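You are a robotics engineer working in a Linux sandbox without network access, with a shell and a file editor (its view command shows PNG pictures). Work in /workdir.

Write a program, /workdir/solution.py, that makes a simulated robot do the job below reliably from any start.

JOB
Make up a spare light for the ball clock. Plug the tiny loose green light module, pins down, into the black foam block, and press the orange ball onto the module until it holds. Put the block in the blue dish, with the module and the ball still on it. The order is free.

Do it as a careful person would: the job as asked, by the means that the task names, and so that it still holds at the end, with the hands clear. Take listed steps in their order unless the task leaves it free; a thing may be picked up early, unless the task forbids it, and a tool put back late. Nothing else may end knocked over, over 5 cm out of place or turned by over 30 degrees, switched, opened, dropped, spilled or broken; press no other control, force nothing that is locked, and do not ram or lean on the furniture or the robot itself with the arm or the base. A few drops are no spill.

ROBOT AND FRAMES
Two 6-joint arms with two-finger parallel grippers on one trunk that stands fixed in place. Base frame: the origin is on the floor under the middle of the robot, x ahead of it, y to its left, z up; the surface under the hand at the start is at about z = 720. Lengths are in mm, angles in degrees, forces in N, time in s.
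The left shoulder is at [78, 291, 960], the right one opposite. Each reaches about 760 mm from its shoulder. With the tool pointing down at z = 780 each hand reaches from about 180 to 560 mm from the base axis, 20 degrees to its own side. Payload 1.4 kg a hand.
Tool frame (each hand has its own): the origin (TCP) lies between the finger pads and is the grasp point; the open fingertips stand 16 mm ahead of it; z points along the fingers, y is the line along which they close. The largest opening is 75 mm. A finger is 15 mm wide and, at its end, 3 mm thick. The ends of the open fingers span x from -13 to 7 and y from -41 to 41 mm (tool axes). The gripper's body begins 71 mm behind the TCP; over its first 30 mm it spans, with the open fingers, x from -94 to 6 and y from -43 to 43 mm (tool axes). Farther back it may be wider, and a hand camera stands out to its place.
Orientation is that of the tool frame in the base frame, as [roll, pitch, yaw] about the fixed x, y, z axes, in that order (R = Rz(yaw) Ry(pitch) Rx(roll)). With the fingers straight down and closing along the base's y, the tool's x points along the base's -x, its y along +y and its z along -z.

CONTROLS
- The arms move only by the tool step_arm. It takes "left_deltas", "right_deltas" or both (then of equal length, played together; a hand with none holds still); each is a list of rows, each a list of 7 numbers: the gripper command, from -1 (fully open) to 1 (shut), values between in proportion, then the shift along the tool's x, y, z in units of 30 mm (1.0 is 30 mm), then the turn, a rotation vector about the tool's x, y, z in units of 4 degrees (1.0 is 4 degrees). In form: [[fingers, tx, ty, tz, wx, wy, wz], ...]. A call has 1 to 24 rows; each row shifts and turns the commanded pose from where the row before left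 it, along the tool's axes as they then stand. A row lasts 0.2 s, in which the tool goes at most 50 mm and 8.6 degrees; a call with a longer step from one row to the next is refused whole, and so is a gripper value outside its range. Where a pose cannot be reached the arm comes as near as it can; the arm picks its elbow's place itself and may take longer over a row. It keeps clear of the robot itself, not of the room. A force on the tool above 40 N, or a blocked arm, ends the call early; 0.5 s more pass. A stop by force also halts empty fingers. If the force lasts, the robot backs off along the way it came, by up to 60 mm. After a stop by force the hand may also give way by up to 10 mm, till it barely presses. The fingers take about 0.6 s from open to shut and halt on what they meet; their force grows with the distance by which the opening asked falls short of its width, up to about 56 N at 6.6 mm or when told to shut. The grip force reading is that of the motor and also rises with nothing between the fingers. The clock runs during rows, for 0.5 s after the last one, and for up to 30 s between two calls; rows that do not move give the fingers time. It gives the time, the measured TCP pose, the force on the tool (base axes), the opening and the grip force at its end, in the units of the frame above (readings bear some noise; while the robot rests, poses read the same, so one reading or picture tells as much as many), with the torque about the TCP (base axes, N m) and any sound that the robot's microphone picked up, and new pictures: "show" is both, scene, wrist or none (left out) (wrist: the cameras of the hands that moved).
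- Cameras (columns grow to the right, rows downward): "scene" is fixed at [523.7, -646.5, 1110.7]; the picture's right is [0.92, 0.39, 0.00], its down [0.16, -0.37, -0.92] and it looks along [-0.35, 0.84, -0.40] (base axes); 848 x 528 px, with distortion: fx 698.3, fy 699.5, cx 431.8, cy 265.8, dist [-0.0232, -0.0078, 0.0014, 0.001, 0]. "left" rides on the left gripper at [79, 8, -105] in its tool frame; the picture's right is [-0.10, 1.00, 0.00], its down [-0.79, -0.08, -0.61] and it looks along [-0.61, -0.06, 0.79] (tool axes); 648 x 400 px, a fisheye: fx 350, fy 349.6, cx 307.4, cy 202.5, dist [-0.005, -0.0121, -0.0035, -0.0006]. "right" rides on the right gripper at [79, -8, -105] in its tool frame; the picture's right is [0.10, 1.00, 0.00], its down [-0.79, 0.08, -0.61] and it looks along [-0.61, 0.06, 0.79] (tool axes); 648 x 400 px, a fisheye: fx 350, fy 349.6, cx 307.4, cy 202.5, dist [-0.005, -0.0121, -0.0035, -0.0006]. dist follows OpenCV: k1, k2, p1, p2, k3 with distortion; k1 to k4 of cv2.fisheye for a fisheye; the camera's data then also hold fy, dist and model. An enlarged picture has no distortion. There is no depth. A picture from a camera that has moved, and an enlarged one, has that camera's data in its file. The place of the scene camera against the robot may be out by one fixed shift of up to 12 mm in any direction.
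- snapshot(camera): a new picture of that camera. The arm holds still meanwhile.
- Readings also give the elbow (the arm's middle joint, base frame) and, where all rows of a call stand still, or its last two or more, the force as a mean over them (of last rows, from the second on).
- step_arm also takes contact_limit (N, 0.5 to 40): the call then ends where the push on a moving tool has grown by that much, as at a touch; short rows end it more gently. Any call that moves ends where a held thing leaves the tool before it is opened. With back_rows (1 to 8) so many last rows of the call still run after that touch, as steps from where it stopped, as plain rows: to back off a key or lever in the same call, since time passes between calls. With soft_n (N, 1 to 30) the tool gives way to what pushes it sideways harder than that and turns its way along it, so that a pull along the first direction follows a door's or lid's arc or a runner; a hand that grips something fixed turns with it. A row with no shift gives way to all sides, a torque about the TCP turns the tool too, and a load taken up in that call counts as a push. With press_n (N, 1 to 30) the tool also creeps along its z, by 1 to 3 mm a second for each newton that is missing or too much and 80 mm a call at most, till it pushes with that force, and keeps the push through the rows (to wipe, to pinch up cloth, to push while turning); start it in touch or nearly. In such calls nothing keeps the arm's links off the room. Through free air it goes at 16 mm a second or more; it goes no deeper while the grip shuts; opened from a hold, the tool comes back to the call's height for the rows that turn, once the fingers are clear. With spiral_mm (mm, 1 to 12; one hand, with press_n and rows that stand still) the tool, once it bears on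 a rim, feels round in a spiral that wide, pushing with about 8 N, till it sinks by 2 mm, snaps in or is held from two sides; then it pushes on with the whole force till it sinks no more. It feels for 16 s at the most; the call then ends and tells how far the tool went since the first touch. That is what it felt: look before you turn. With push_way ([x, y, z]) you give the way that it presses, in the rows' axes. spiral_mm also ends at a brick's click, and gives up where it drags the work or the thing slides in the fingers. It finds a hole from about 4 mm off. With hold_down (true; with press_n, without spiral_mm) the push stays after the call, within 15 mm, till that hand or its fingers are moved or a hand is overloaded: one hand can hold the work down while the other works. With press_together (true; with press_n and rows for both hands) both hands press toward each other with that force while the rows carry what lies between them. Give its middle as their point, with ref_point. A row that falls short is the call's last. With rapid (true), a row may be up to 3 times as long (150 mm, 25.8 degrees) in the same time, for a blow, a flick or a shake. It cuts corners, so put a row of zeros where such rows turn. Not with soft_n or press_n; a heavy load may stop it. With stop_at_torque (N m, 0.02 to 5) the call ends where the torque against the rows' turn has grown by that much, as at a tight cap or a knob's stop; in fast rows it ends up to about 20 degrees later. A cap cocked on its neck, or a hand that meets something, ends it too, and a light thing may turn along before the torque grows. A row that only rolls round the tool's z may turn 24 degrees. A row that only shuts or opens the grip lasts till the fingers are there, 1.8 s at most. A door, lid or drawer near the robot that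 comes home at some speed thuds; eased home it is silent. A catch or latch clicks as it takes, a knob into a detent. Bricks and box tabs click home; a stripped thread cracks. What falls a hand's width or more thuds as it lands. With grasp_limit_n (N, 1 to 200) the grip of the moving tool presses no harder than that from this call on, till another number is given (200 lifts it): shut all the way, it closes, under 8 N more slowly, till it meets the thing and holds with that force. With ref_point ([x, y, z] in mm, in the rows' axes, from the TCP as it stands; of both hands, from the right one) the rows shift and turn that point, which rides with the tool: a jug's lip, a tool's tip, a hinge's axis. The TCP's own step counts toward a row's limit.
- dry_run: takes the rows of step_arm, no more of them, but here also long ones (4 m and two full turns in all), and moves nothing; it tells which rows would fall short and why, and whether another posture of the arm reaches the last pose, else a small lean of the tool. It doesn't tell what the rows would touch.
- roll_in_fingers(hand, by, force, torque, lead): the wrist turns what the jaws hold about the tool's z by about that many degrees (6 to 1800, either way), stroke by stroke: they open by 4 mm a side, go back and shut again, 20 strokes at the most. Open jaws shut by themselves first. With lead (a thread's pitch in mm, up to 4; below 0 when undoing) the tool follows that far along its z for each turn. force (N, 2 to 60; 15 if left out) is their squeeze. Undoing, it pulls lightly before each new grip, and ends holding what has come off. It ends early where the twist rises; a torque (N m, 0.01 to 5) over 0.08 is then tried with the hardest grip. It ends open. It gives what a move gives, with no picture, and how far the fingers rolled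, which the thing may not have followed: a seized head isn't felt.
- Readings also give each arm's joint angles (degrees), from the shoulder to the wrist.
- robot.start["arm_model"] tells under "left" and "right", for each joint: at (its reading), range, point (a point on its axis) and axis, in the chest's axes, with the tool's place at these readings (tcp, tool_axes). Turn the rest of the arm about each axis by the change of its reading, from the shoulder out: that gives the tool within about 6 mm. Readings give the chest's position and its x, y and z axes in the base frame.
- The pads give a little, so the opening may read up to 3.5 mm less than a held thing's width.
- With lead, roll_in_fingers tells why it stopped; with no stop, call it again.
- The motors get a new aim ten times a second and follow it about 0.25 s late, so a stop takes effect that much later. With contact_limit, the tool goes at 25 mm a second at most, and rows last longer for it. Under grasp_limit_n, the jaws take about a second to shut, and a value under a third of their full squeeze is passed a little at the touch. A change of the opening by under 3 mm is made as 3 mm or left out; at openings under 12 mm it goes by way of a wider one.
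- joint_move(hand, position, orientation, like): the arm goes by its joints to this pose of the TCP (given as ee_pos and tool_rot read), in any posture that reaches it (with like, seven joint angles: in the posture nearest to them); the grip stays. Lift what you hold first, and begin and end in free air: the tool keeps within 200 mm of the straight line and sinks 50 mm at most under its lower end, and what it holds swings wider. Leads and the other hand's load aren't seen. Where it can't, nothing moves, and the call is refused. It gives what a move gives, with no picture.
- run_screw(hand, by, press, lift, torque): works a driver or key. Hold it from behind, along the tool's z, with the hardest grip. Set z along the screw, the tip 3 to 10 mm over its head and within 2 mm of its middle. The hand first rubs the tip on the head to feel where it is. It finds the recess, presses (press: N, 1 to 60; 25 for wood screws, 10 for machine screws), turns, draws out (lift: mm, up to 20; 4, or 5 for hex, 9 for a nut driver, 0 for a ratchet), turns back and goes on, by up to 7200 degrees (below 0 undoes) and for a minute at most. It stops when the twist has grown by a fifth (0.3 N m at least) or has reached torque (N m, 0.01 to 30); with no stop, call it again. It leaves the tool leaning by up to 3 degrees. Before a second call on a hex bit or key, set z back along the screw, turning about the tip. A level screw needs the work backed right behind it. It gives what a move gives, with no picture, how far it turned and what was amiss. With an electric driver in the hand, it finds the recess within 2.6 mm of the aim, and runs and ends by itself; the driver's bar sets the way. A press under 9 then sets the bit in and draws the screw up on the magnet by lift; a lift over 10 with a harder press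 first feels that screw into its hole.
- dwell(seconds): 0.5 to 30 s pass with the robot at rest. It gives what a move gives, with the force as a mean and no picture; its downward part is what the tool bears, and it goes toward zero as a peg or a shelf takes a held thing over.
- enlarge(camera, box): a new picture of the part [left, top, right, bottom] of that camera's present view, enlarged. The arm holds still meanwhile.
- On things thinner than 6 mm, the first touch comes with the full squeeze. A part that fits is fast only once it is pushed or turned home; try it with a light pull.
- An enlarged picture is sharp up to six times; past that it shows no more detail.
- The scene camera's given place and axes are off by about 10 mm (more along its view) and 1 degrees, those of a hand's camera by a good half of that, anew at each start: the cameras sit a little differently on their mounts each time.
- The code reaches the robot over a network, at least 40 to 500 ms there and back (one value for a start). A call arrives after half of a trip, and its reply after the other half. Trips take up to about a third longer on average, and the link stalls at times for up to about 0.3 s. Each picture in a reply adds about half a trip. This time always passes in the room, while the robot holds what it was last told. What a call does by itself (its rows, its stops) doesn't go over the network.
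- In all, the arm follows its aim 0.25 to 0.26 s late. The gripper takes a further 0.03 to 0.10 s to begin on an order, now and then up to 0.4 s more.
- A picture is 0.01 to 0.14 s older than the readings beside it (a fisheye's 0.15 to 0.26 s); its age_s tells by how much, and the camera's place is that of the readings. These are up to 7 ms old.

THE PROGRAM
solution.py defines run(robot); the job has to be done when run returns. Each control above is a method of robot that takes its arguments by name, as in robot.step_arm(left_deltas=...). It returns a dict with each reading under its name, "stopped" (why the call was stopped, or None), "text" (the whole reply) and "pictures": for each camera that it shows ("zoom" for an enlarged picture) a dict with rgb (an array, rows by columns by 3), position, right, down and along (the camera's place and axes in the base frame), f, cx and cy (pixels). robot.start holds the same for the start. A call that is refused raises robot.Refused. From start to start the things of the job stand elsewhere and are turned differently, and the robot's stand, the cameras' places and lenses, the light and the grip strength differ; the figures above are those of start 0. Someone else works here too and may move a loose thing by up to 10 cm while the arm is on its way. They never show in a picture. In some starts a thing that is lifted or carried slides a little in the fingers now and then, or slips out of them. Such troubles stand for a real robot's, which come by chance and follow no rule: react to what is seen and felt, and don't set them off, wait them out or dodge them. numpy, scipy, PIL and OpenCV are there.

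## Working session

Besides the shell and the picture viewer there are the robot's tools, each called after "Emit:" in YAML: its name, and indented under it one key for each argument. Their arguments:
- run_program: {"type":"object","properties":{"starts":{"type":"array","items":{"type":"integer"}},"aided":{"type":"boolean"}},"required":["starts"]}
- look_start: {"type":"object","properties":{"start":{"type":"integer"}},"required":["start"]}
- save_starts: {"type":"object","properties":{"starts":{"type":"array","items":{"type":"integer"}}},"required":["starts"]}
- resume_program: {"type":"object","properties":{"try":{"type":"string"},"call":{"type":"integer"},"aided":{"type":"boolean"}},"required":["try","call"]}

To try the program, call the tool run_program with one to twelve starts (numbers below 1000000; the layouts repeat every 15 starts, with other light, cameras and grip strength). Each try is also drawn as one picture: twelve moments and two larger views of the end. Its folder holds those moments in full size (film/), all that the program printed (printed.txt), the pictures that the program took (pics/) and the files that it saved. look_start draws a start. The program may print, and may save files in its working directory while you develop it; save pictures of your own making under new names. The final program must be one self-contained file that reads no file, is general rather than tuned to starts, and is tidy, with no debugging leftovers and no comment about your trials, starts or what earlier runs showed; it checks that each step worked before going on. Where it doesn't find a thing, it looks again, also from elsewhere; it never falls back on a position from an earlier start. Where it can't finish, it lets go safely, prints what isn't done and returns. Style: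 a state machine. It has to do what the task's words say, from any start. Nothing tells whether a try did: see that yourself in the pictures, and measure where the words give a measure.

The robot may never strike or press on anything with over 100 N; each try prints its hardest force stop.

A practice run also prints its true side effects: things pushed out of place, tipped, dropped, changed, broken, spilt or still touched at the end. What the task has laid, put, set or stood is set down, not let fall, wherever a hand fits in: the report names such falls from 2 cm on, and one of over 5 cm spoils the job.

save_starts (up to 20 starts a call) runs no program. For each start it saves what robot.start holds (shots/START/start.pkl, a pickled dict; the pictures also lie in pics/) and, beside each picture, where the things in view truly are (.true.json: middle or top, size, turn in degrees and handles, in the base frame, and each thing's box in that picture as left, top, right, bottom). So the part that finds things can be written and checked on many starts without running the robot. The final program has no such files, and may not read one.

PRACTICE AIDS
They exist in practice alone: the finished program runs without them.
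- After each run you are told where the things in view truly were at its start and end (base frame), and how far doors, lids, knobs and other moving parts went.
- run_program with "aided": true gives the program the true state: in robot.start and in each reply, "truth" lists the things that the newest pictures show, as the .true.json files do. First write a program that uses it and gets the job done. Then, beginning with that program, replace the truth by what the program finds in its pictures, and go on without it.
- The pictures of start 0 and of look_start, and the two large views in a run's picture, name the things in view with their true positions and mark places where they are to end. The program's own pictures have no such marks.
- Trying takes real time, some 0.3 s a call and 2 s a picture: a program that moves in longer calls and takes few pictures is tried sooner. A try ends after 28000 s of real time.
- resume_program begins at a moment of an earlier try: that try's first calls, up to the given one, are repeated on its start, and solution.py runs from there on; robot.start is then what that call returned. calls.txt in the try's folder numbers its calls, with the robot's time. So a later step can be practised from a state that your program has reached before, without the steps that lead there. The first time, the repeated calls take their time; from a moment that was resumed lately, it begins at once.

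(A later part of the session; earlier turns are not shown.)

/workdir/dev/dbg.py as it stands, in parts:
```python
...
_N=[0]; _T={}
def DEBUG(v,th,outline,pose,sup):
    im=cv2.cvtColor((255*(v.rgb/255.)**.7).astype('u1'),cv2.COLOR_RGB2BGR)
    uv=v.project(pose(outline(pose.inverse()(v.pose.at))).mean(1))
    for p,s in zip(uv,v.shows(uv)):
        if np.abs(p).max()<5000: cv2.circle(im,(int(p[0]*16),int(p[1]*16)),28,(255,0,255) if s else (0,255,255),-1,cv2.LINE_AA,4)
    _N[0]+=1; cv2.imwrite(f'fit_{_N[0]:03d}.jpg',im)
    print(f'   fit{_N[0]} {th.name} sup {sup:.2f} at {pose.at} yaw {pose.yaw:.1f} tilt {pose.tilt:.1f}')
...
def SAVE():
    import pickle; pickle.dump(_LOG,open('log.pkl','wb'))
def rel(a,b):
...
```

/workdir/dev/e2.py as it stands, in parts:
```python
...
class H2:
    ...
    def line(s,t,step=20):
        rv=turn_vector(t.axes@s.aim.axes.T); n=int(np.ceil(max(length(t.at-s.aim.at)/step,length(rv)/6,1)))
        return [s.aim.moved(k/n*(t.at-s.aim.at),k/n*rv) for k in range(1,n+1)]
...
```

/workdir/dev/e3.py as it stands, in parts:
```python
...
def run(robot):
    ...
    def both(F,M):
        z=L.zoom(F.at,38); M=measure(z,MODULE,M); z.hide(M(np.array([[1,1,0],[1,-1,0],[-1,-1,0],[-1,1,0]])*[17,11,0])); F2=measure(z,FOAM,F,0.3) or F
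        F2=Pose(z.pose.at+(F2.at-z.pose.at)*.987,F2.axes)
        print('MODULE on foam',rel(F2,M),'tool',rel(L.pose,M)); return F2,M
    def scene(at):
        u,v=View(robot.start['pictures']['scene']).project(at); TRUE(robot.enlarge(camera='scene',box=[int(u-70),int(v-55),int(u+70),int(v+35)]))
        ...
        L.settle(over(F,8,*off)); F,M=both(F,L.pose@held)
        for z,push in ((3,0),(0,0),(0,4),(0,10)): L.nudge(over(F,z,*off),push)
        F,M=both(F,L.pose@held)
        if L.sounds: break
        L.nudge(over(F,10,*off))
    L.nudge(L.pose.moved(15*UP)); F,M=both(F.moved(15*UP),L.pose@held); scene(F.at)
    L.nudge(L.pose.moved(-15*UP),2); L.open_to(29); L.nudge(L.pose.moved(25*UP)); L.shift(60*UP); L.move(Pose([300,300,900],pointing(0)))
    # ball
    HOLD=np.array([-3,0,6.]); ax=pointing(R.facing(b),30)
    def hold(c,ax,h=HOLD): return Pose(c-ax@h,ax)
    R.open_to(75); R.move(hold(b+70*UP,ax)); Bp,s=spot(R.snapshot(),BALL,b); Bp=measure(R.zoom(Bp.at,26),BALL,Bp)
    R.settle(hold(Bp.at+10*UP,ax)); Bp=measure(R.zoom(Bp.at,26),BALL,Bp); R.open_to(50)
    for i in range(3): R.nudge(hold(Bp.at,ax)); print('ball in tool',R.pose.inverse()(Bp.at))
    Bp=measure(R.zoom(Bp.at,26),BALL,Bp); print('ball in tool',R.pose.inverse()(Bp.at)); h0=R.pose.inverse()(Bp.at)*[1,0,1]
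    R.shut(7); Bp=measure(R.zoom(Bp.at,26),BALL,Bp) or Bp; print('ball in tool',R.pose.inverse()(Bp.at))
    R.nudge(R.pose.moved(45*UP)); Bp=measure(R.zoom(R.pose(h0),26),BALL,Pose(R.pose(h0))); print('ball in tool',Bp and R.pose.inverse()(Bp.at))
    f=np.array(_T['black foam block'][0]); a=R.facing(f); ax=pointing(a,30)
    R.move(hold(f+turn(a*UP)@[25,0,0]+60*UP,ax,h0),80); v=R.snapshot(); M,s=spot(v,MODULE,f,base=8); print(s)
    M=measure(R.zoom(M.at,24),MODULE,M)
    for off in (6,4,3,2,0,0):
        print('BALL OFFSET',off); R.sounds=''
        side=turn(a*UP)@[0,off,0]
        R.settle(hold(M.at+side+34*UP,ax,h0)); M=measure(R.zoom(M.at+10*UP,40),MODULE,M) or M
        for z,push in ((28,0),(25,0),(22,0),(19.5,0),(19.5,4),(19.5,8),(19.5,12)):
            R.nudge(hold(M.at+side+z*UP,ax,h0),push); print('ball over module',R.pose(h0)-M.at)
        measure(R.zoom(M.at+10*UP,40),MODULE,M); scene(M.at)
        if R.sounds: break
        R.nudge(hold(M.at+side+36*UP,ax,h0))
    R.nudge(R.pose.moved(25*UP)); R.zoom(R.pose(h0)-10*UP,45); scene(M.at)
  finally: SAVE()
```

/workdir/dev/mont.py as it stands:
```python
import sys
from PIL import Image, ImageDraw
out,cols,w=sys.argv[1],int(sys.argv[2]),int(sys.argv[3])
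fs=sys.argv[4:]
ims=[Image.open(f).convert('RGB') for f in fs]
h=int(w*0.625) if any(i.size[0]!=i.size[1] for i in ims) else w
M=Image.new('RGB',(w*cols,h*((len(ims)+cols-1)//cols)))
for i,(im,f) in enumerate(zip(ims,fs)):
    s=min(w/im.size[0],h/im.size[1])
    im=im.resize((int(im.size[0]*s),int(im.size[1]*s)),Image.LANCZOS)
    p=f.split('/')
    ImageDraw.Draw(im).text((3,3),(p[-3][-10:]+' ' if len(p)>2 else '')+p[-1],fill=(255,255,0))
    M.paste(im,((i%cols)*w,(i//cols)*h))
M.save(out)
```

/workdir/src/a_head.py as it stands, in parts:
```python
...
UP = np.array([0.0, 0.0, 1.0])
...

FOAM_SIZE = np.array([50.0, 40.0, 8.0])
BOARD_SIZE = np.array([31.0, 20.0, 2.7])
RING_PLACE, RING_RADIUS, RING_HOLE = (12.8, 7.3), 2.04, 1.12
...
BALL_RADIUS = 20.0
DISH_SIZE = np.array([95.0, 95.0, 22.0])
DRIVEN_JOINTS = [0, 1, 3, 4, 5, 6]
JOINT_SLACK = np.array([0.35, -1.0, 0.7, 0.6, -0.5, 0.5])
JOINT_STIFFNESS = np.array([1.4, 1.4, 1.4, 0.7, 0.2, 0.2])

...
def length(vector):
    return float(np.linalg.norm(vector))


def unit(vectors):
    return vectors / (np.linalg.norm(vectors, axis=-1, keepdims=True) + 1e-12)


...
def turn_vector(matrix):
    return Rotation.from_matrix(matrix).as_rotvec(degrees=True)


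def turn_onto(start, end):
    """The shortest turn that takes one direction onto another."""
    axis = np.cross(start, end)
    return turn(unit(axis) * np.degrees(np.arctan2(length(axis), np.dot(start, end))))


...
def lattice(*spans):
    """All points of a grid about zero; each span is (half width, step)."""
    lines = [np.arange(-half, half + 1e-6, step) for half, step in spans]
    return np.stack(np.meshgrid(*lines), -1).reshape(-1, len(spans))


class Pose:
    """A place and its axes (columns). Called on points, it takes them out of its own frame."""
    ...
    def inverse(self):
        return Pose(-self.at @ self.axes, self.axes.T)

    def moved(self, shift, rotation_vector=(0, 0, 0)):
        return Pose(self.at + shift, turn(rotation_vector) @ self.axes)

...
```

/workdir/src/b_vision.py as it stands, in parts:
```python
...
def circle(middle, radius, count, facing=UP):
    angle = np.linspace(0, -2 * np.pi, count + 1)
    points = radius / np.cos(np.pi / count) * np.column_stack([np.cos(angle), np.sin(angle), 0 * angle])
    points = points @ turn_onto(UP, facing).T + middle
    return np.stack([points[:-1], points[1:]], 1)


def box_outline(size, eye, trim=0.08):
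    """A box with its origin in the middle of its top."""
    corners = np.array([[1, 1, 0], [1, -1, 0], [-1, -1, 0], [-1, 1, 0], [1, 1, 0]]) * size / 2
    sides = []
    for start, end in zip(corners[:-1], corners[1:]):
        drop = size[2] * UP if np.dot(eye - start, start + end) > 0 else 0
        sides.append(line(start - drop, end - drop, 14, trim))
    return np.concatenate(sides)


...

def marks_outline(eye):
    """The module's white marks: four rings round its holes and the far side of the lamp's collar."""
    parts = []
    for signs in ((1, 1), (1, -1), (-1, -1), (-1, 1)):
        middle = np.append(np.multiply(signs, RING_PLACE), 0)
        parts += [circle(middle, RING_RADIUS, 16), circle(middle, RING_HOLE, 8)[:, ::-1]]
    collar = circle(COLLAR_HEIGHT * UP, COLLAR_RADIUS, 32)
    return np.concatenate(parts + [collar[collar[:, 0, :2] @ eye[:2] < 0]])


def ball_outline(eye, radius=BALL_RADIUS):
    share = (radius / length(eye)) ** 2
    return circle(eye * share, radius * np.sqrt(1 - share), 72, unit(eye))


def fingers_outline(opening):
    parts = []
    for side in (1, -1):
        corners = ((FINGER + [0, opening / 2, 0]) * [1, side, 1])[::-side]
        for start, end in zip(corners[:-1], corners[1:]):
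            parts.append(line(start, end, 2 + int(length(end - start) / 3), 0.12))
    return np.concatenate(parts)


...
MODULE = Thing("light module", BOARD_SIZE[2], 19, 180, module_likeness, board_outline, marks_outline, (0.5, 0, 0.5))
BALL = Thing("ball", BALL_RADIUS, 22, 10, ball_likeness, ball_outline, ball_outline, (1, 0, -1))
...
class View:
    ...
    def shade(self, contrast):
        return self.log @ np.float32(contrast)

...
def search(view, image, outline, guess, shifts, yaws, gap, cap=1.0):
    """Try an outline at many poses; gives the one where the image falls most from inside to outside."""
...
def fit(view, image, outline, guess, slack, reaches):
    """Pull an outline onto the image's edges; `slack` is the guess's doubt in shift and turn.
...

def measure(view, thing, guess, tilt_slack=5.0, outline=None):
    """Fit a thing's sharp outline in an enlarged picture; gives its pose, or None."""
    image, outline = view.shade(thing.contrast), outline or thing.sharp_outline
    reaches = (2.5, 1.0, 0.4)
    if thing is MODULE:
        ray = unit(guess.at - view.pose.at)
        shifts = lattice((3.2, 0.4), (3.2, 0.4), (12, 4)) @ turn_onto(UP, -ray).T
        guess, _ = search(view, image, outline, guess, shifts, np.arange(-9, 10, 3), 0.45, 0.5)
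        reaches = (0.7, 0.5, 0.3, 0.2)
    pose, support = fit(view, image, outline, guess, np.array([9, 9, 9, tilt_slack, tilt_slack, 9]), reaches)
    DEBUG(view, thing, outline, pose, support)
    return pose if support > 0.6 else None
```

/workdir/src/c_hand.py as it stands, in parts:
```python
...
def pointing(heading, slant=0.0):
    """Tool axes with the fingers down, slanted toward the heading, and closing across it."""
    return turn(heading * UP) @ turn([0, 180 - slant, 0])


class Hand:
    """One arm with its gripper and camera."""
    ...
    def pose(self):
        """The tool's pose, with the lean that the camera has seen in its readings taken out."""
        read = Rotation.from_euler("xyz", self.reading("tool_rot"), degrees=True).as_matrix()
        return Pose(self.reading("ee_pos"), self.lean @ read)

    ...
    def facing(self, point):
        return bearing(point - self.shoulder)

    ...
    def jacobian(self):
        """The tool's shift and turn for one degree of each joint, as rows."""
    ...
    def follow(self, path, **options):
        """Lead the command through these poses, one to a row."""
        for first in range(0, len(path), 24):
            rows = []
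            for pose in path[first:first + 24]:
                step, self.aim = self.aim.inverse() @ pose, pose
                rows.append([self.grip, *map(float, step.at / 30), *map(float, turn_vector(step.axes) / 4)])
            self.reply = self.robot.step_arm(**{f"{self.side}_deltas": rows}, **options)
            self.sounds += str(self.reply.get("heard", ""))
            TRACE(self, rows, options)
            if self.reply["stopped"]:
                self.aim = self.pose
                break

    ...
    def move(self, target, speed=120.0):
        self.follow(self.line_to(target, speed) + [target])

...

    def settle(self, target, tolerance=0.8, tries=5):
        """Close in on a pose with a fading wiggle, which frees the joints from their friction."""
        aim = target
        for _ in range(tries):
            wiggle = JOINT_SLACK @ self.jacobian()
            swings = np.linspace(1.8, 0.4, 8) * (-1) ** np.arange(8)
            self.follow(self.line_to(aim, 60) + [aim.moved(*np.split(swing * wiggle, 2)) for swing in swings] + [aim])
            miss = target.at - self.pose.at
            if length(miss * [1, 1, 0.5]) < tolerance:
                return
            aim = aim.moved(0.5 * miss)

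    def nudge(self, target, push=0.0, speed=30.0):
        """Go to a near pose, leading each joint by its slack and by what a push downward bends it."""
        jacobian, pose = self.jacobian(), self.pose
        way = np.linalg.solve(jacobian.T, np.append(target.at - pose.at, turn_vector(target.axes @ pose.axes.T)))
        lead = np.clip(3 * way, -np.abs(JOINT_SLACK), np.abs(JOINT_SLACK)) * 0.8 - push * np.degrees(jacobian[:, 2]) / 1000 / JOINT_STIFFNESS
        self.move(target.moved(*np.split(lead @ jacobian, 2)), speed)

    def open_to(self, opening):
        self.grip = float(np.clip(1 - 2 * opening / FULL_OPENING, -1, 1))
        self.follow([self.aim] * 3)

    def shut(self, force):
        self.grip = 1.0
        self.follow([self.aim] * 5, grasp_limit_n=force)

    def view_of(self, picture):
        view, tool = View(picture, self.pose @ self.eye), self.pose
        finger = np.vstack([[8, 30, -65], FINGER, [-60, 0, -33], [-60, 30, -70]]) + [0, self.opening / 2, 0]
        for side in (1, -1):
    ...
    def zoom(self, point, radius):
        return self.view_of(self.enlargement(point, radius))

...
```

View /workdir/dev/a.png

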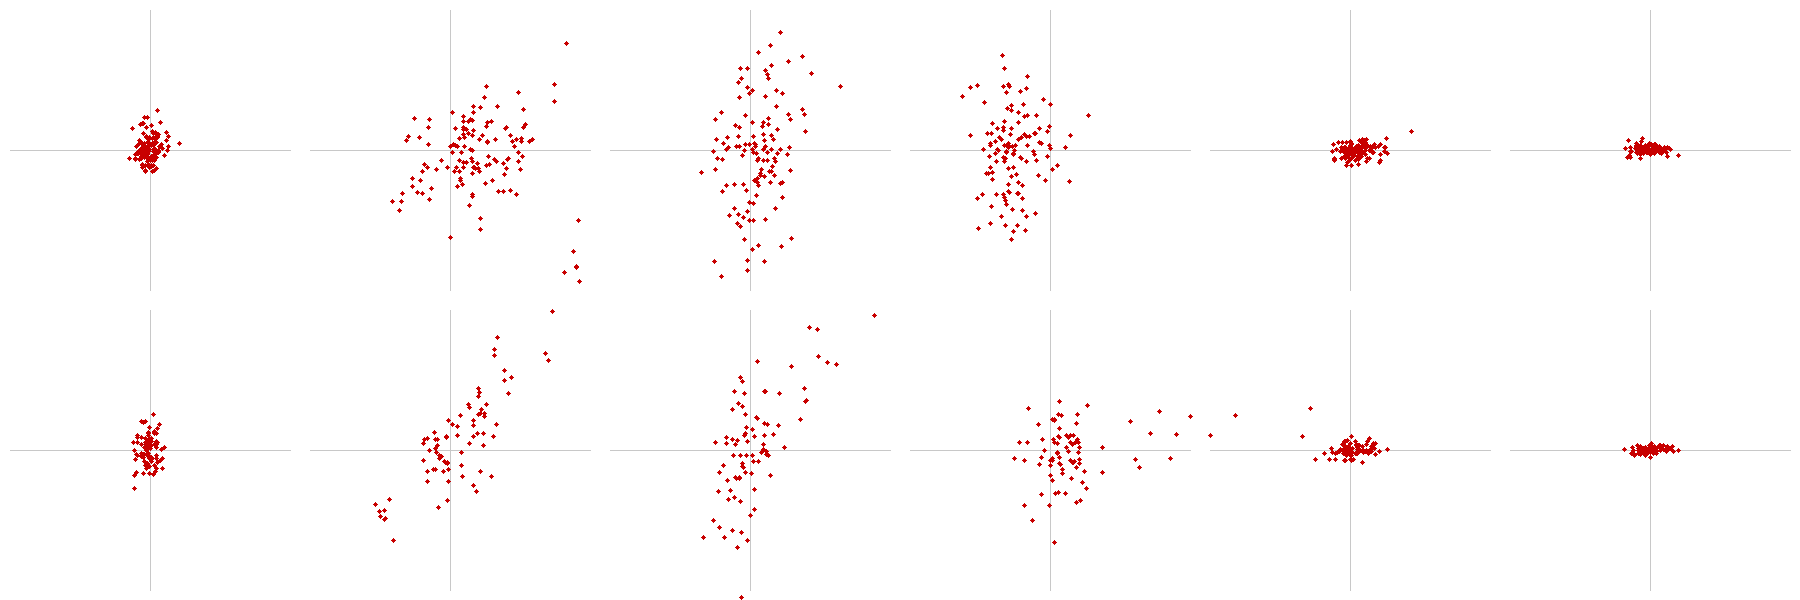

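```bash
cd /workdir && cat > dev/e4.py <<'EOF'
def TRACE(*a): pass
def run(robot):
    import pickle
    h=Hand(robot,'left'); t=Pose([380,80,780],pointing(-35)); h.move(t); h.settle(t,tries=1)
    J=h.jacobian(); out={}
    def q(): return np.linalg.solve(J.T,np.r_[h.pose.at-t.at,turn_vector(h.pose.axes@t.axes.T)])
    def go(c,n=1):
        p=t.moved(*np.split(c@J,2)); h.follow([p]*n); return np.r_[c,q()]
    out['zero']=[go(np.zeros(6)) for i in range(12)]+[go(np.ones(6)*.01*(i%2)) for i in range(24)]
    tri=np.r_[np.arange(0,1.6,.1),np.arange(1.6,-1.6,-.1),np.arange(-1.6,0.01,.1)]
    for j in (0,1,2,3):
        out[j]=[go(np.eye(6)[j]*a) for a in tri]
    pickle.dump(out,open('log.pkl','wb'))
EOF
cat src/a_head.py src/b_vision.py src/c_hand.py dev/e4.py > solution.py
```

```text
(no output)
```

Emit:
run_program:
  starts: [0]
  aided: true

```text
start 0: the program ran to its end; ended at 236 s after 298 calls; force stops 0; side effects: none; picture: runs/011_start0/film.png
truly, at the start (base frame, mm): black foam block middle [396.0, 63.0, 724.0], turned -21.0 degrees; light module from the foam block middle [271.0, 194.0, 724.0], turned 134.0 degrees; blue dish middle [351.0, -160.0, 731.0], turned -145.0 degrees; ping pong ball middle [480.0, -40.0, 740.0], turned -90.0 degrees; tester contact slider middle [497.0, 279.0, 745.0], slid to -0.0 (shut 0.0, open 12.0); cell tester middle [515.0, 310.0, 733.0], turned -90.0 degrees; green carrier board middle [545.0, -355.0, 757.0], turned -86.0 degrees; sleeve offcut middle [622.0, -240.0, 757.0], turned -98.0 degrees; offcut tin middle [635.0, -245.0, 761.0], turned -84.0 degrees; alkaline cell middle [468.0, 440.0, 729.0], turned -90.0 degrees; alkaline cell middle [488.0, 440.0, 729.0], turned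 -90.0 degrees; small cell tray middle [500.0, 440.0, 726.0], turned -90.0 degrees; rechargeable cell middle [508.0, 440.0, 729.0], turned -90.0 degrees; rechargeable cell middle [528.0, 440.0, 729.0], turned -90.0 degrees
truly, at the end (base frame, mm): black foam block middle [396.0, 63.0, 724.0], turned -21.0 degrees; light module from the foam block middle [271.0, 194.0, 724.0], turned 134.0 degrees; blue dish middle [351.0, -160.0, 731.0], turned -145.0 degrees; ping pong ball middle [480.0, -40.0, 740.0], turned -90.0 degrees; tester contact slider middle [497.0, 279.0, 745.0], slid to -0.0 (shut 0.0, open 12.0); cell tester middle [515.0, 310.0, 733.0], turned -90.0 degrees; yellow jumper wire middle [701.0, -6.0, 749.0]; blue jumper wire middle [702.0, -9.0, 753.0]; white jumper wire middle [705.0, -13.0, 756.0]; alkaline cell middle [468.0, 440.0, 729.0], turned -90.0 degrees; alkaline cell middle [488.0, 440.0, 729.0], turned -90.0 degrees; small cell tray middle [500.0, 440.0, 726.0], turned -90.0 degrees; ping pong ball middle [753.0, 8.0, 755.0], turned -104.0 degrees; rechargeable cell middle [508.0, 440.0, 729.0], turned -90.0 degrees; green carrier board middle [545.0, -355.0, 757.0], turned -86.0 degrees; ping pong ball middle [742.0, -39.0, 755.0], turned -104.0 degrees
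truly, parts that move: tester contact slider slides from 0 (shut) to 12 (open) mm: -0 at the start, -0 to -0 on the way, -0 at the end
```

```bash
cd /workdir && cat > dev/t_k.py <<'EOF'
import pickle,sys,numpy as np,cv2
L=pickle.load(open(sys.argv[1],'rb'))
A=np.vstack([np.array(v) for v in L.values()])
im=np.full((960,1700,3),255,'u1')
for j in range(6):
    cy=80+160*j; cv2.line(im,(0,cy),(1700,cy),(200,200,200))
    for col,c in ((j,(0,0,220)),(j+6,(220,0,0))):
        cv2.polylines(im,[np.int32(np.c_[np.arange(len(A))*1680/len(A)+10,cy-A[:,col]*48])],False,c)
cv2.imwrite('dev/a.png',im)
EOF
python dev/t_k.py runs/011_start0/log.pkl
```

```text
(no output)
```

View /workdir/dev/a.png

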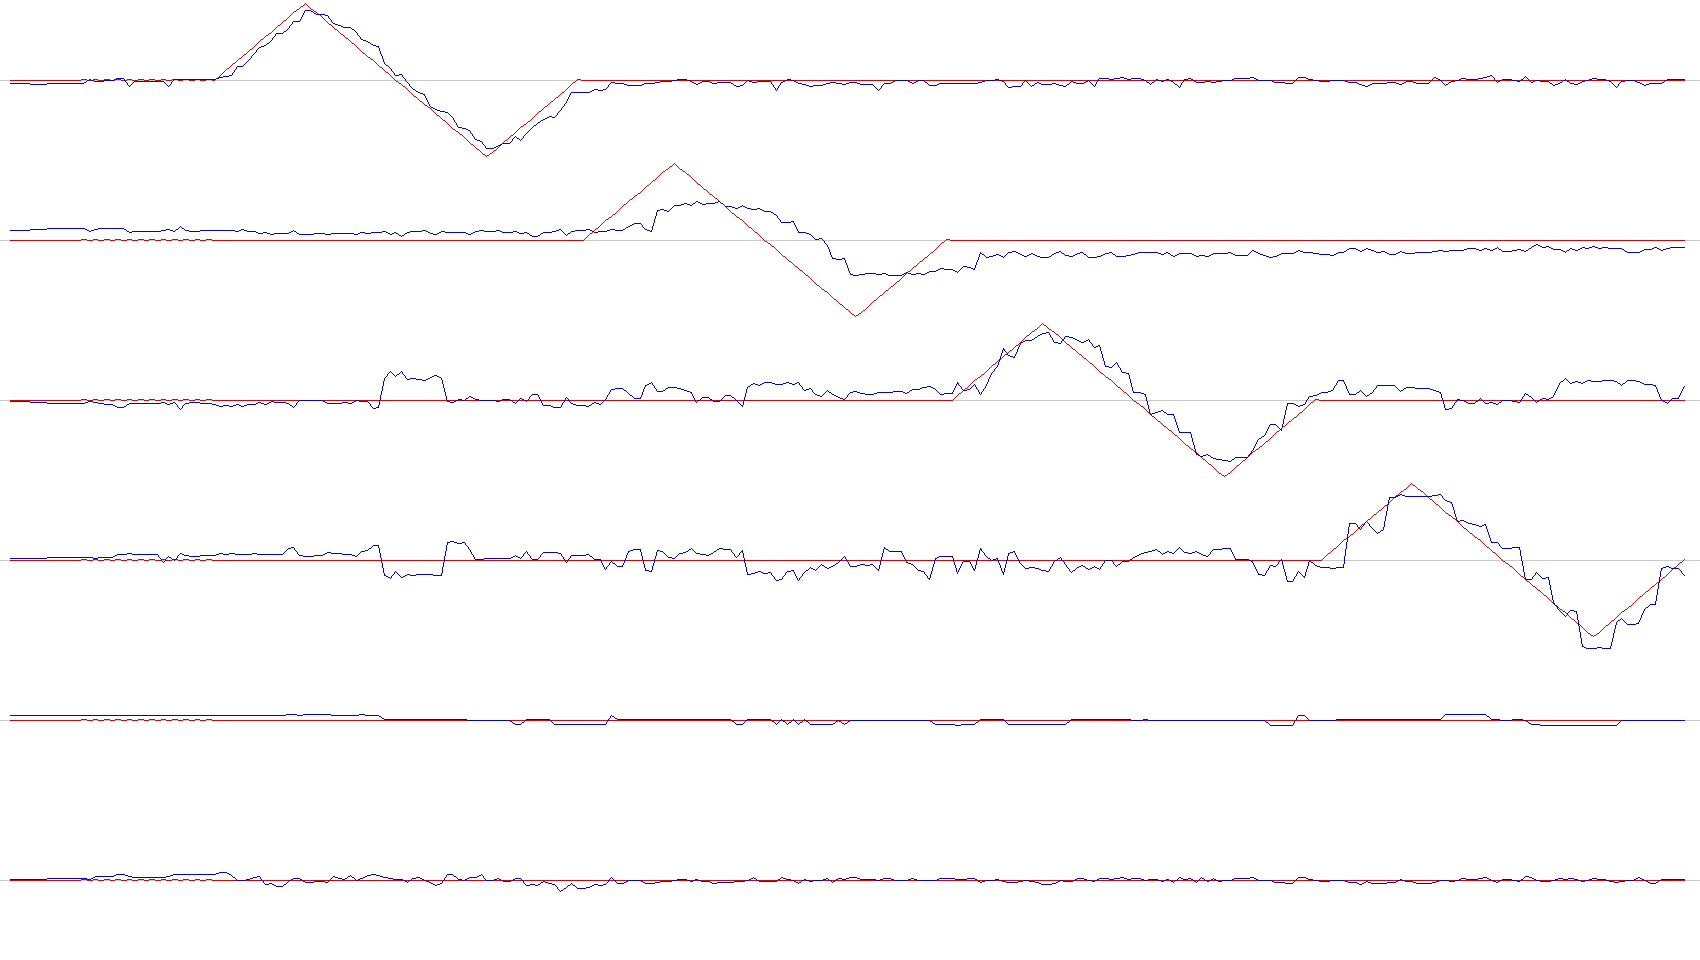

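```bash
cd /workdir && sed -n '343,385p' runs/010_start0/printed.txt | cut -c1-150; cd runs/010_start0; python ../../dev/mont.py ../../dev/a.png 3 500 fit_055.jpg fit_056.jpg fit_057.jpg fit_058.jpg fit_059.jpg fit_060.jpg
```

```text
 r t261.9 n3 at[ 299.9 -300.4  900. ] lead[0.1 0.4 0. ] F[ 0.   0.7 -0.8] w75.0 g0.1   
 r t265.5 n15 at[474.9 -44.7 816.3] lead[ 0.3  1.8 -2.6] F[-4.9 -2.4  0.9] w75.0 g0.0   
   fit54 ball sup 0.88 at [480.7 -26.4 747.7] yaw 1.4 tilt 1.5
 r t269.2 n14 at[475.1 -29.7 759.9] lead[0.8 0.4 1.5] F[-1.1 -0.5  0.3] w75.0 g0.0   
 r t271.8 n10 at[476.9 -28.8 762.7] lead[-0.5 -0.3 -0.5] F[ 2.1  0.6 -1.5] w75.0 g0.0   
 r t274.3 n10 at[475.4 -30.6 760.3] lead[0.5 1.2 1.3] F[1.8 2.1 0. ] w75.0 g0.1   
 r t276.9 n10 at[475.7 -30.6 759.8] lead[0.5 1.8 2.3] F[ 2.7  0.7 -0.9] w75.0 g0.2   
 r t279.5 n10 at[475.4 -28.5 761.8] lead[0.9 0.4 1.1] F[-0.3 -0.6 -0.8] w75.0 g0.1   
   fit55 ball sup 0.90 at [478.6 -29.6 747. ] yaw 2.4 tilt 1.9
 r t281.0 n3 at[475.4 -28.6 761.7] lead[0.9 0.5 1.2] F[-1.  -0.3 -0.3] w50.0 g0.0   
 r t282.6 n5 at[473.1 -34.1 748.8] lead[-1.6 -3.2 -6.9] F[0.2 0.5 2.4] w50.0 g0.1   
ball in tool [-5.2  0.9  5.1]
 r t284.0 n4 at[472.9 -32.  751.6] lead[1.1 2.1 0.5] F[-0.5 -0.9  0.3] w50.0 g0.0   
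ball in tool [-3. -1.  7.]
 r t285.1 n3 at[474.8 -33.  751.5] lead[-0.7 -2.2 -3.9] F[0.6 0.6 0. ] w50.0 g0.1   
ball in tool [-2.1  0.9  6.4]
   fit56 ball sup 0.89 at [478.8 -30.9 746.9] yaw 3.8 tilt 2.2
ball in tool [-1.6 -0.4  6.2]
 r t288.0 n5 at[472.6 -35.3 748.5] lead[ 1.5  0.1 -0.9] F[-0.2  0.3  0.5] w34.9 g7.5 {'grasp_limit_n': 7}  
      TRUE ping pong ba [480.0, -41.0, 740.0] -90.0 0 [720.0, 760.0]
   fit57 ball sup 0.60 at [478.1 -32.  747.3] yaw 29.5 tilt 4.1
ball in tool [-5.8  0.5  5.1]
 r t290.9 n11 at[472.1 -35.2 790.9] lead[ 4.6  2.5 11.2] F[ 0.4 -0.4 -2.5] w34.9 g7.7   
      TRUE ping pong ba [480.0, -41.0, 781.0] -90.0 1 [761.0, 801.0]
   fit58 ball sup 0.12 at [480.4 -28.4 786.8] yaw 0.0 tilt 0.0
ball in tool None
 r t294.0 n10 at[409.   78.4 793. ] lead[-1.1  0.7 -4.4] F[-2.6 -3.5  0.5] w34.9 g7.6   
      TRUE ping pong ba [419.0, 70.0, 782.0] -75.0 1 [762.0, 802.0]
0.9827978951590401
   fit59 light module sup 0.88 at [314.   96.9 731.2] yaw 124.3 tilt 4.3
BALL OFFSET 6
 r t298.6 n18 at[305.8  97.2 767.6] lead[0.8 0.4 2.2] F[0.  1.7 0. ] w39.1 g9.6   
      TRUE ping pong ba [318.0, 87.0, 756.0] -74.0 1 [736.0, 776.0]
 r t301.1 n10 at[305.5  96.6 767.7] lead[1.5 1.3 3.2] F[ 1.2  0.1 -0.2] w39.1 g9.7   
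      TRUE ping pong ba [319.0, 86.0, 756.0] -74.0 1 [736.0, 777.0]
 r t303.7 n10 at[306.6  97.9 771.3] lead[0.9 0.5 0.7] F[ 0.5  0.8 -0.9] w39.1 g9.6   
      TRUE ping pong ba [319.0, 88.0, 760.0] -74.0 1 [740.0, 780.0]
   fit60 light module sup 0.87 at [310.6  95.1 732.3] yaw 124.2 tilt 4.7
 r t305.3 n4 at[302.1  96.7 765. ] lead[-1.8 -2.9 -5.4] F[0.4 0.  1.3] w39.1 g10.0   
      TRUE ping pong ba [316.0, 86.0, 754.0] -75.0 1 [733.0, 774.0]
ball over module [-5.4  4.9 28.1]
 r t306.3 n2 at[302.8  94.1 759.6] lead[ 0.9 -0.5 -3.8] F[-0.7 -0.6  1.1] w39.1 g9.1   
      TRUE ping pong ba [315.0, 84.0, 749.0] -74.0 1 [728.0, 769.0]
```

View /workdir/dev/a.png

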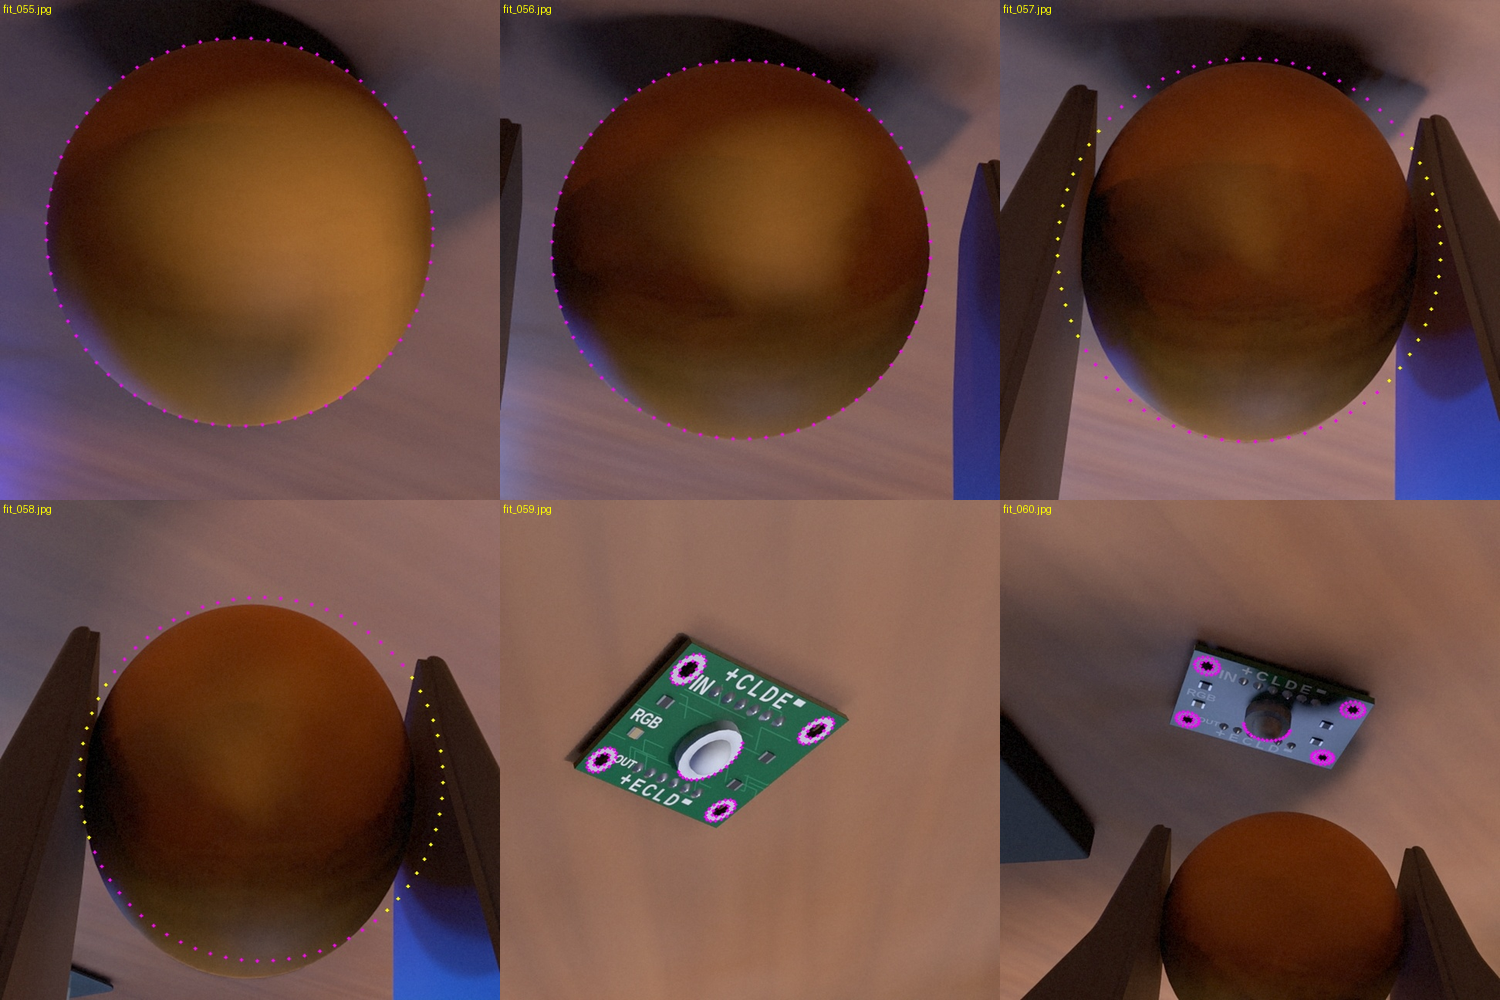

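```bash
cd /workdir && sed -n '385,476p' runs/010_start0/printed.txt | grep -v "ball over" | cut -c1-110 | sed 's/      TRUE//' | grep -v " n10 "
```

```text
 ping pong ba [315.0, 84.0, 749.0] -74.0 1 [728.0, 769.0]
 r t307.3 n2 at[302.8  97.6 760.5] lead[-0.9 -1.3 -4.7] F[-0.2 -1.5  1.9] w39.1 g9.9   
 ping pong ba [317.0, 87.0, 749.0] -75.0 1 [729.0, 770.0]
 r t308.5 n3 at[304.4  95.8 756.6] lead[-1.5 -3.9 -7.5] F[-1.8 -2.4  3.7] w39.1 g9.5   
 ping pong ba [317.0, 86.0, 746.0] -74.0 1 [726.0, 766.0]
 r t309.6 n3 at[302.   97.4 756.3] lead[ -6.7  -9.7 -15. ] F[-0.8 -1.7  4.4] w39.1 g9.8   
 r t311.0 n4 at[305.2  99.1 752.5] lead[-12.3 -23.7 -23.3] F[-0.1  0.7  4.8] w39.3 g9.7   
 ping pong ba [319.0, 90.0, 743.0] -74.0 11 [718.0, 768.0]
 r t312.4 n4 at[304.6  99.3 751.1] lead[-21.2 -33.6 -33. ] F[ 0.5 -0.5  8.6] w39.3 g9.5   
 light module [317.0, 76.0, 724.0] 126.0 0 [720.0, 728.0]
 ping pong ba [320.0, 90.0, 743.0] -74.0 13 [717.0, 769.0]
   fit61 light module sup 0.79 at [307.5  92.7 730.2] yaw 124.3 tilt 4.6
 r t316.1 n14 at[303.2  94.  771. ] lead[ 3.4  5.5 10.1] F[-1.2 -2.6 -0.6] w39.3 g10.1   
 light module [310.0, 62.0, 724.0] 125.0 0 [720.0, 728.0]
 ping pong ba [316.0, 84.0, 761.0] -74.0 15 [735.0, 787.0]
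BALL OFFSET 4
 ping pong ba [317.0, 83.0, 759.0] -74.0 15 [733.0, 785.0]
 ping pong ba [316.0, 84.0, 761.0] -74.0 15 [735.0, 787.0]
 ping pong ba [318.0, 85.0, 760.0] -74.0 15 [734.0, 786.0]
   fit62 light module sup 0.21 at [307.   85.  737.6] yaw 131.2 tilt 5.4
 r t325.4 n4 at[303.5  92.8 762.5] lead[-1.4 -2.2 -5.8] F[-2.2 -3.5  2.3] w39.3 g9.8   
 ping pong ba [317.0, 83.0, 753.0] -74.0 15 [727.0, 779.0]
 r t326.6 n3 at[306.   96.5 761.8] lead[ 0.3  0.4 -2.6] F[-1.8 -3.5  0.3] w39.3 g9.8   
 ping pong ba [319.0, 86.0, 752.0] -74.0 14 [726.0, 778.0]
 r t327.8 n3 at[304.3  95.  758.7] lead[-1.4 -2.7 -3.6] F[1.3 1.5 0.9] w39.3 g9.9   
 ping pong ba [318.0, 85.0, 749.0] -74.0 14 [723.0, 775.0]
 r t328.8 n2 at[305.1  93.7 754.5] lead[ 0.5 -0.  -2.1] F[-2.8 -3.4  2.2] w39.3 g9.9   
 ping pong ba [317.0, 84.0, 745.0] -74.0 15 [719.0, 771.0]
 r t330.1 n4 at[300.7  90.3 752. ] lead[-3.7 -3.8 -5.1] F[1.3 3.  1. ] w39.3 g10.0   
 ping pong ba [315.0, 80.0, 742.0] -74.0 15 [716.0, 769.0]
 r t331.5 n4 at[302.6  90.5 750.8] lead[ -4.7 -10.  -14.5] F[-1.5 -3.   5.3] w39.3 g9.7   
 light module [311.0, 63.0, 727.0] 125.0 16 [720.0, 733.0]
 ping pong ba [316.0, 81.0, 742.0] -74.0 17 [715.0, 769.0]
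 r t333.1 n5 at[302.9  92.7 749.3] lead[-15.5 -22.9 -26. ] F[ 0.1 -1.4  7.7] w39.3 g10.5   
 light module [312.0, 64.0, 727.0] 125.0 23 [720.0, 735.0]
 ping pong ba [317.0, 83.0, 741.0] -74.0 23 [713.0, 770.0]
   fit63 light module sup 0.30 at [302.2  85.3 734.5] yaw 127.6 tilt 2.8
 r t336.6 n13 at[306.4  95.3 772.4] lead[1.9 2.7 8.6] F[ 1.5  1.4 -3.1] w39.1 g9.4   
 light module [305.0, 55.0, 724.0] 125.0 0 [720.0, 728.0]
 ping pong ba [319.0, 86.0, 762.0] -74.0 23 [733.0, 791.0]
BALL OFFSET 3
 ping pong ba [317.0, 84.0, 758.0] -73.0 23 [729.0, 787.0]
 ping pong ba [317.0, 85.0, 762.0] -73.0 23 [733.0, 790.0]
 ping pong ba [319.0, 84.0, 762.0] -74.0 23 [733.0, 790.0]
 ping pong ba [317.0, 84.0, 760.0] -73.0 23 [731.0, 789.0]
 ping pong ba [318.0, 84.0, 760.0] -73.0 23 [731.0, 789.0]
   fit64 light module sup 0.13 at [314.9 100.1 722.9] yaw 115.2 tilt 4.9
 r t351.1 n4 at[305.1  92.9 761.8] lead[-1.2 -2.6 -4.5] F[-0.1 -0.9  1. ] w39.1 g10.0   
 ping pong ba [318.0, 83.0, 752.0] -74.0 23 [723.0, 781.0]
 r t352.2 n3 at[306.7  95.1 762.9] lead[-0.8  0.8 -0.8] F[-1.1 -1.8  0. ] w39.1 g9.6   
 ping pong ba [320.0, 85.0, 753.0] -73.0 23 [724.0, 782.0]
 r t353.4 n3 at[304.6  93.  756.5] lead[-1.5 -1.4 -4. ] F[-1.3 -2.4  2.6] w39.1 g9.7   
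 ping pong ba [318.0, 83.0, 747.0] -74.0 23 [718.0, 776.0]
 r t354.4 n2 at[307.2  95.2 757.4] lead[-1.3 -1.5 -2.1] F[0.1 0.8 1. ] w39.1 g9.3   
 ping pong ba [320.0, 85.0, 748.0] -74.0 23 [719.0, 777.0]
 r t355.9 n5 at[301.9  89.5 749.3] lead[-5.4 -5.5 -8.2] F[-1.9 -1.8  2. ] w39.1 g9.6   
 ping pong ba [316.0, 79.0, 740.0] -73.0 24 [711.0, 769.0]
 r t356.9 n2 at[302.9  88.8 748.9] lead[ -5.   -8.4 -10.9] F[-0.6 -0.6  3.7] w39.1 g9.8   
 r t358.3 n4 at[301.5  91.2 748. ] lead[-12.  -18.7 -23.2] F[0.  1.2 6.7] w39.3 g10.2   
 ping pong ba [317.0, 81.0, 740.0] -73.0 29 [709.0, 771.0]
   fit65 light module sup 0.34 at [300.8  83.9 734.2] yaw 115.8 tilt 4.7
 r t361.6 n12 at[307.5  93.9 771.7] lead[3.2 2.5 9.3] F[ 0.   0.1 -2.7] w39.1 g9.0   
 ping pong ba [319.0, 84.0, 762.0] -73.0 29 [731.0, 792.0]
BALL OFFSET 2
```

```bash
cd /workdir && python - <<'EOF'
s=open('src/c_hand.py').read()
s=s.replace('''                step, self.aim = self.aim.inverse() @ pose, pose
                rows.append([self.grip, *map(float, step.at / 30), *map(float, turn_vector(step.axes) / 4)])
''','''                shift = (pose.at - self.aim.at) @ self.lean.T @ self.aim.axes
                spin = turn_vector(self.aim.axes.T @ pose.axes)
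                rows.append([self.grip, *map(float, shift / 30), *map(float, spin / 4)])
                self.aim = pose
''')
a=s.index('    def settle'); b=s.index('    def open_to')
s=s[:a]+'''    def nudge(self, target, push=0.0, speed=30.0):
        """Go to a near pose, leading each joint by its slack and by what a push downward bends it."""
        jacobian, pose = self.jacobian(), self.pose
        way = np.linalg.solve(jacobian.T, np.append(target.at - pose.at, turn_vector(target.axes @ pose.axes.T)))
        torque = -push * np.degrees(jacobian[:, 2]) / 1000
        lead = np.clip(5 * (way + torque), -JOINT_SLACK, JOINT_SLACK) + torque / JOINT_STIFFNESS
        self.move(target.moved(*np.split(lead @ jacobian, 2)), speed)

    def settle(self, target, tolerance=0.8, tries=6):
        aim = target
        for _ in range(tries):
            self.nudge(aim)
            miss = target.at - self.pose.at
            if length(miss * [1, 1, 0.6]) < tolerance:
                return
            aim = aim.moved(0.3 * miss)

'''+s[b:]
s=s.replace('''        self.grip = 1.0
        self.follow([self.aim] * 5, grasp_limit_n=force)''','''        self.grip = 1.0
        self.follow([self.pose] * 5, grasp_limit_n=force)''')
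open('src/c_hand.py','w').write(s)
s=open('src/a_head.py').read()
s=s.replace('[0.35, -1.0, 0.7, 0.6, -0.5, 0.5]','[0.2, 0.7, 0.15, 0.0, 0.1, 0.0]').replace('1.4, 0.7, 0.2, 0.2','1.4, 0.35, 0.2, 0.2').replace('20.0, 2.7]','20.0, 2.9]')
s=s.replace('FOAM_SIZE = np.array([50.0, 40.0, 8.0])','FOAM_SIZE, FOAM_ROUNDING = np.array([50.0, 40.0, 8.0]), 1.0')
open('src/a_head.py','w').write(s)
s=open('src/b_vision.py').read()
a=s.index('def box_outline'); b=s.index('def marks_outline')
s=s[:a]+'''def box_outline(size, eye, rounding=0.0, trim=0.08):
    """A box with rounded edges and its origin in the middle of its top."""
    core = size - 2 * rounding
    corners = np.array([[1, 1, 0], [1, -1, 0], [-1, -1, 0], [-1, 1, 0], [1, 1, 0]]) * core / 2
    sides = []
    for start, end in zip(corners[:-1], corners[1:]):
        drop = (rounding + core[2] * (np.dot(eye - start, start + end) > 0)) * UP
        offset = rounding * unit(np.cross(eye - start + drop, end - start)) - drop
        sides.append(line(start + offset, end + offset, 14, trim))
    return np.concatenate(sides)


def foam_outline(eye):
    return box_outline(FOAM_SIZE, eye, FOAM_ROUNDING)


def board_outline(eye):
    return box_outline(BOARD_SIZE * [1, 1, 0], eye)


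def dish_outline(eye):
    return box_outline(DISH_SIZE * [1, 1, 0.8], eye, trim=0.2)


'''+s[b:]
a=s.index('def ball_outline'); b=s.index('def fingers_outline')
s=s[:a]+'''def ball_outline(eye, squash=1.0):
    """A ball, squashed along its y to that share of its width."""
    radii = BALL_RADIUS * squash ** np.array([-0.2, 1, -0.2])
    share = 1 / length(eye / radii) ** 2
    return circle(eye / radii * share, np.sqrt(1 - share), 72, unit(eye / radii)) * radii


'''+s[b:]
a=s.index('def measure')
s=s[:a]+'''def measure(view, thing, guess, tilt_slack=5.0, outline=None):
    """Fit a thing's sharp outline in an enlarged picture; gives its pose, or None."""
    image, outline = view.shade(thing.contrast), outline or thing.sharp_outline
    across = turn_onto(UP, unit(view.pose.at - guess.at)).T
    grain = 0.4 if thing is MODULE else 1.0
    shifts = lattice((18 * grain, grain), (18 * grain, grain), (12, 4)) @ across
    guess, _ = search(view, image, outline, guess, shifts, [0] if thing is BALL else np.arange(-9, 10, 3), 1.1 * grain, 0.5)
    slack = np.array([9, 9, 9, tilt_slack, tilt_slack, tilt_slack if thing is BALL else 9])
    pose, support = fit(view, image, outline, guess, slack, grain * np.array([1.8, 1.2, 0.7, 0.45]))
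    DEBUG(view, thing, outline, pose, support)
    return pose if support > 0.6 else None


'''
open('src/b_vision.py','w').write(s)
s=open('dev/dbg.py').read()
s=s.replace("    _N[0]+=1;","    _N[0]+=1; _F.append((cv2.imencode('.png',v.rgb)[1],v.pose.at,v.pose.axes,v.focal,v.middle,cv2.imencode('.png',v.clear.astype('u1'))[1],th.name,pose.at,pose.axes,sup));").replace("_N=[0];","_N=[0]; _F=[];").replace("pickle.dump(_LOG,open('log.pkl','wb'))","pickle.dump(_LOG,open('log.pkl','wb')); pickle.dump(_F,open('fits.pkl','wb'))")
open('dev/dbg.py','w').write(s)
s=open('dev/e3.py').read()
s=s.replace("        F2=Pose(z.pose.at+(F2.at-z.pose.at)*.987,F2.axes)\n","")
s=s.replace("pointing(R.facing(b),30)","pointing(R.facing(b),10)").replace("pointing(a,30)","pointing(a,10)")
s=s.replace("R.shut(7); Bp=measure(R.zoom(Bp.at,26),BALL,Bp) or Bp; print('ball in tool',R.pose.inverse()(Bp.at))",'''def inhand(z=None):
        B=measure(z or R.zoom(R.pose(h0),26),BALL,R.pose@Pose(h0),0.01,lambda e:ball_outline(e,min(1,(R.opening+.7)/40))); print('held ball in tool',B and R.pose.inverse()(B.at))
    R.shut(7); h0=R.pose.inverse()(Bp.at)*[1,0,1]; print('h0',h0); inhand()''')
s=s.replace("Bp=measure(R.zoom(R.pose(h0),26),BALL,Pose(R.pose(h0))); print('ball in tool',Bp and R.pose.inverse()(Bp.at))","inhand()")
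s=s.replace("    M=measure(R.zoom(M.at,24),MODULE,M)\n","    M=measure(R.zoom(M.at,24),MODULE,M); inhand()\n")
s=s.replace("measure(R.zoom(M.at+10*UP,40),MODULE,M); scene(M.at)","inhand(R.zoom(M.at+10*UP,40)); scene(M.at)")
s=s.replace("side+34*UP","side+45*UP").replace("((28,0),(25,0)","((32,0),(28,0),(25,0)").replace("(6,4,3,2,0,0)","(4,3,2,0,0)")
open('dev/e3.py','w').write(s)
EOF
cat src/a_head.py dev/dbg.py src/b_vision.py src/c_hand.py dev/e3.py > solution.py
```

```text
(no output)
```

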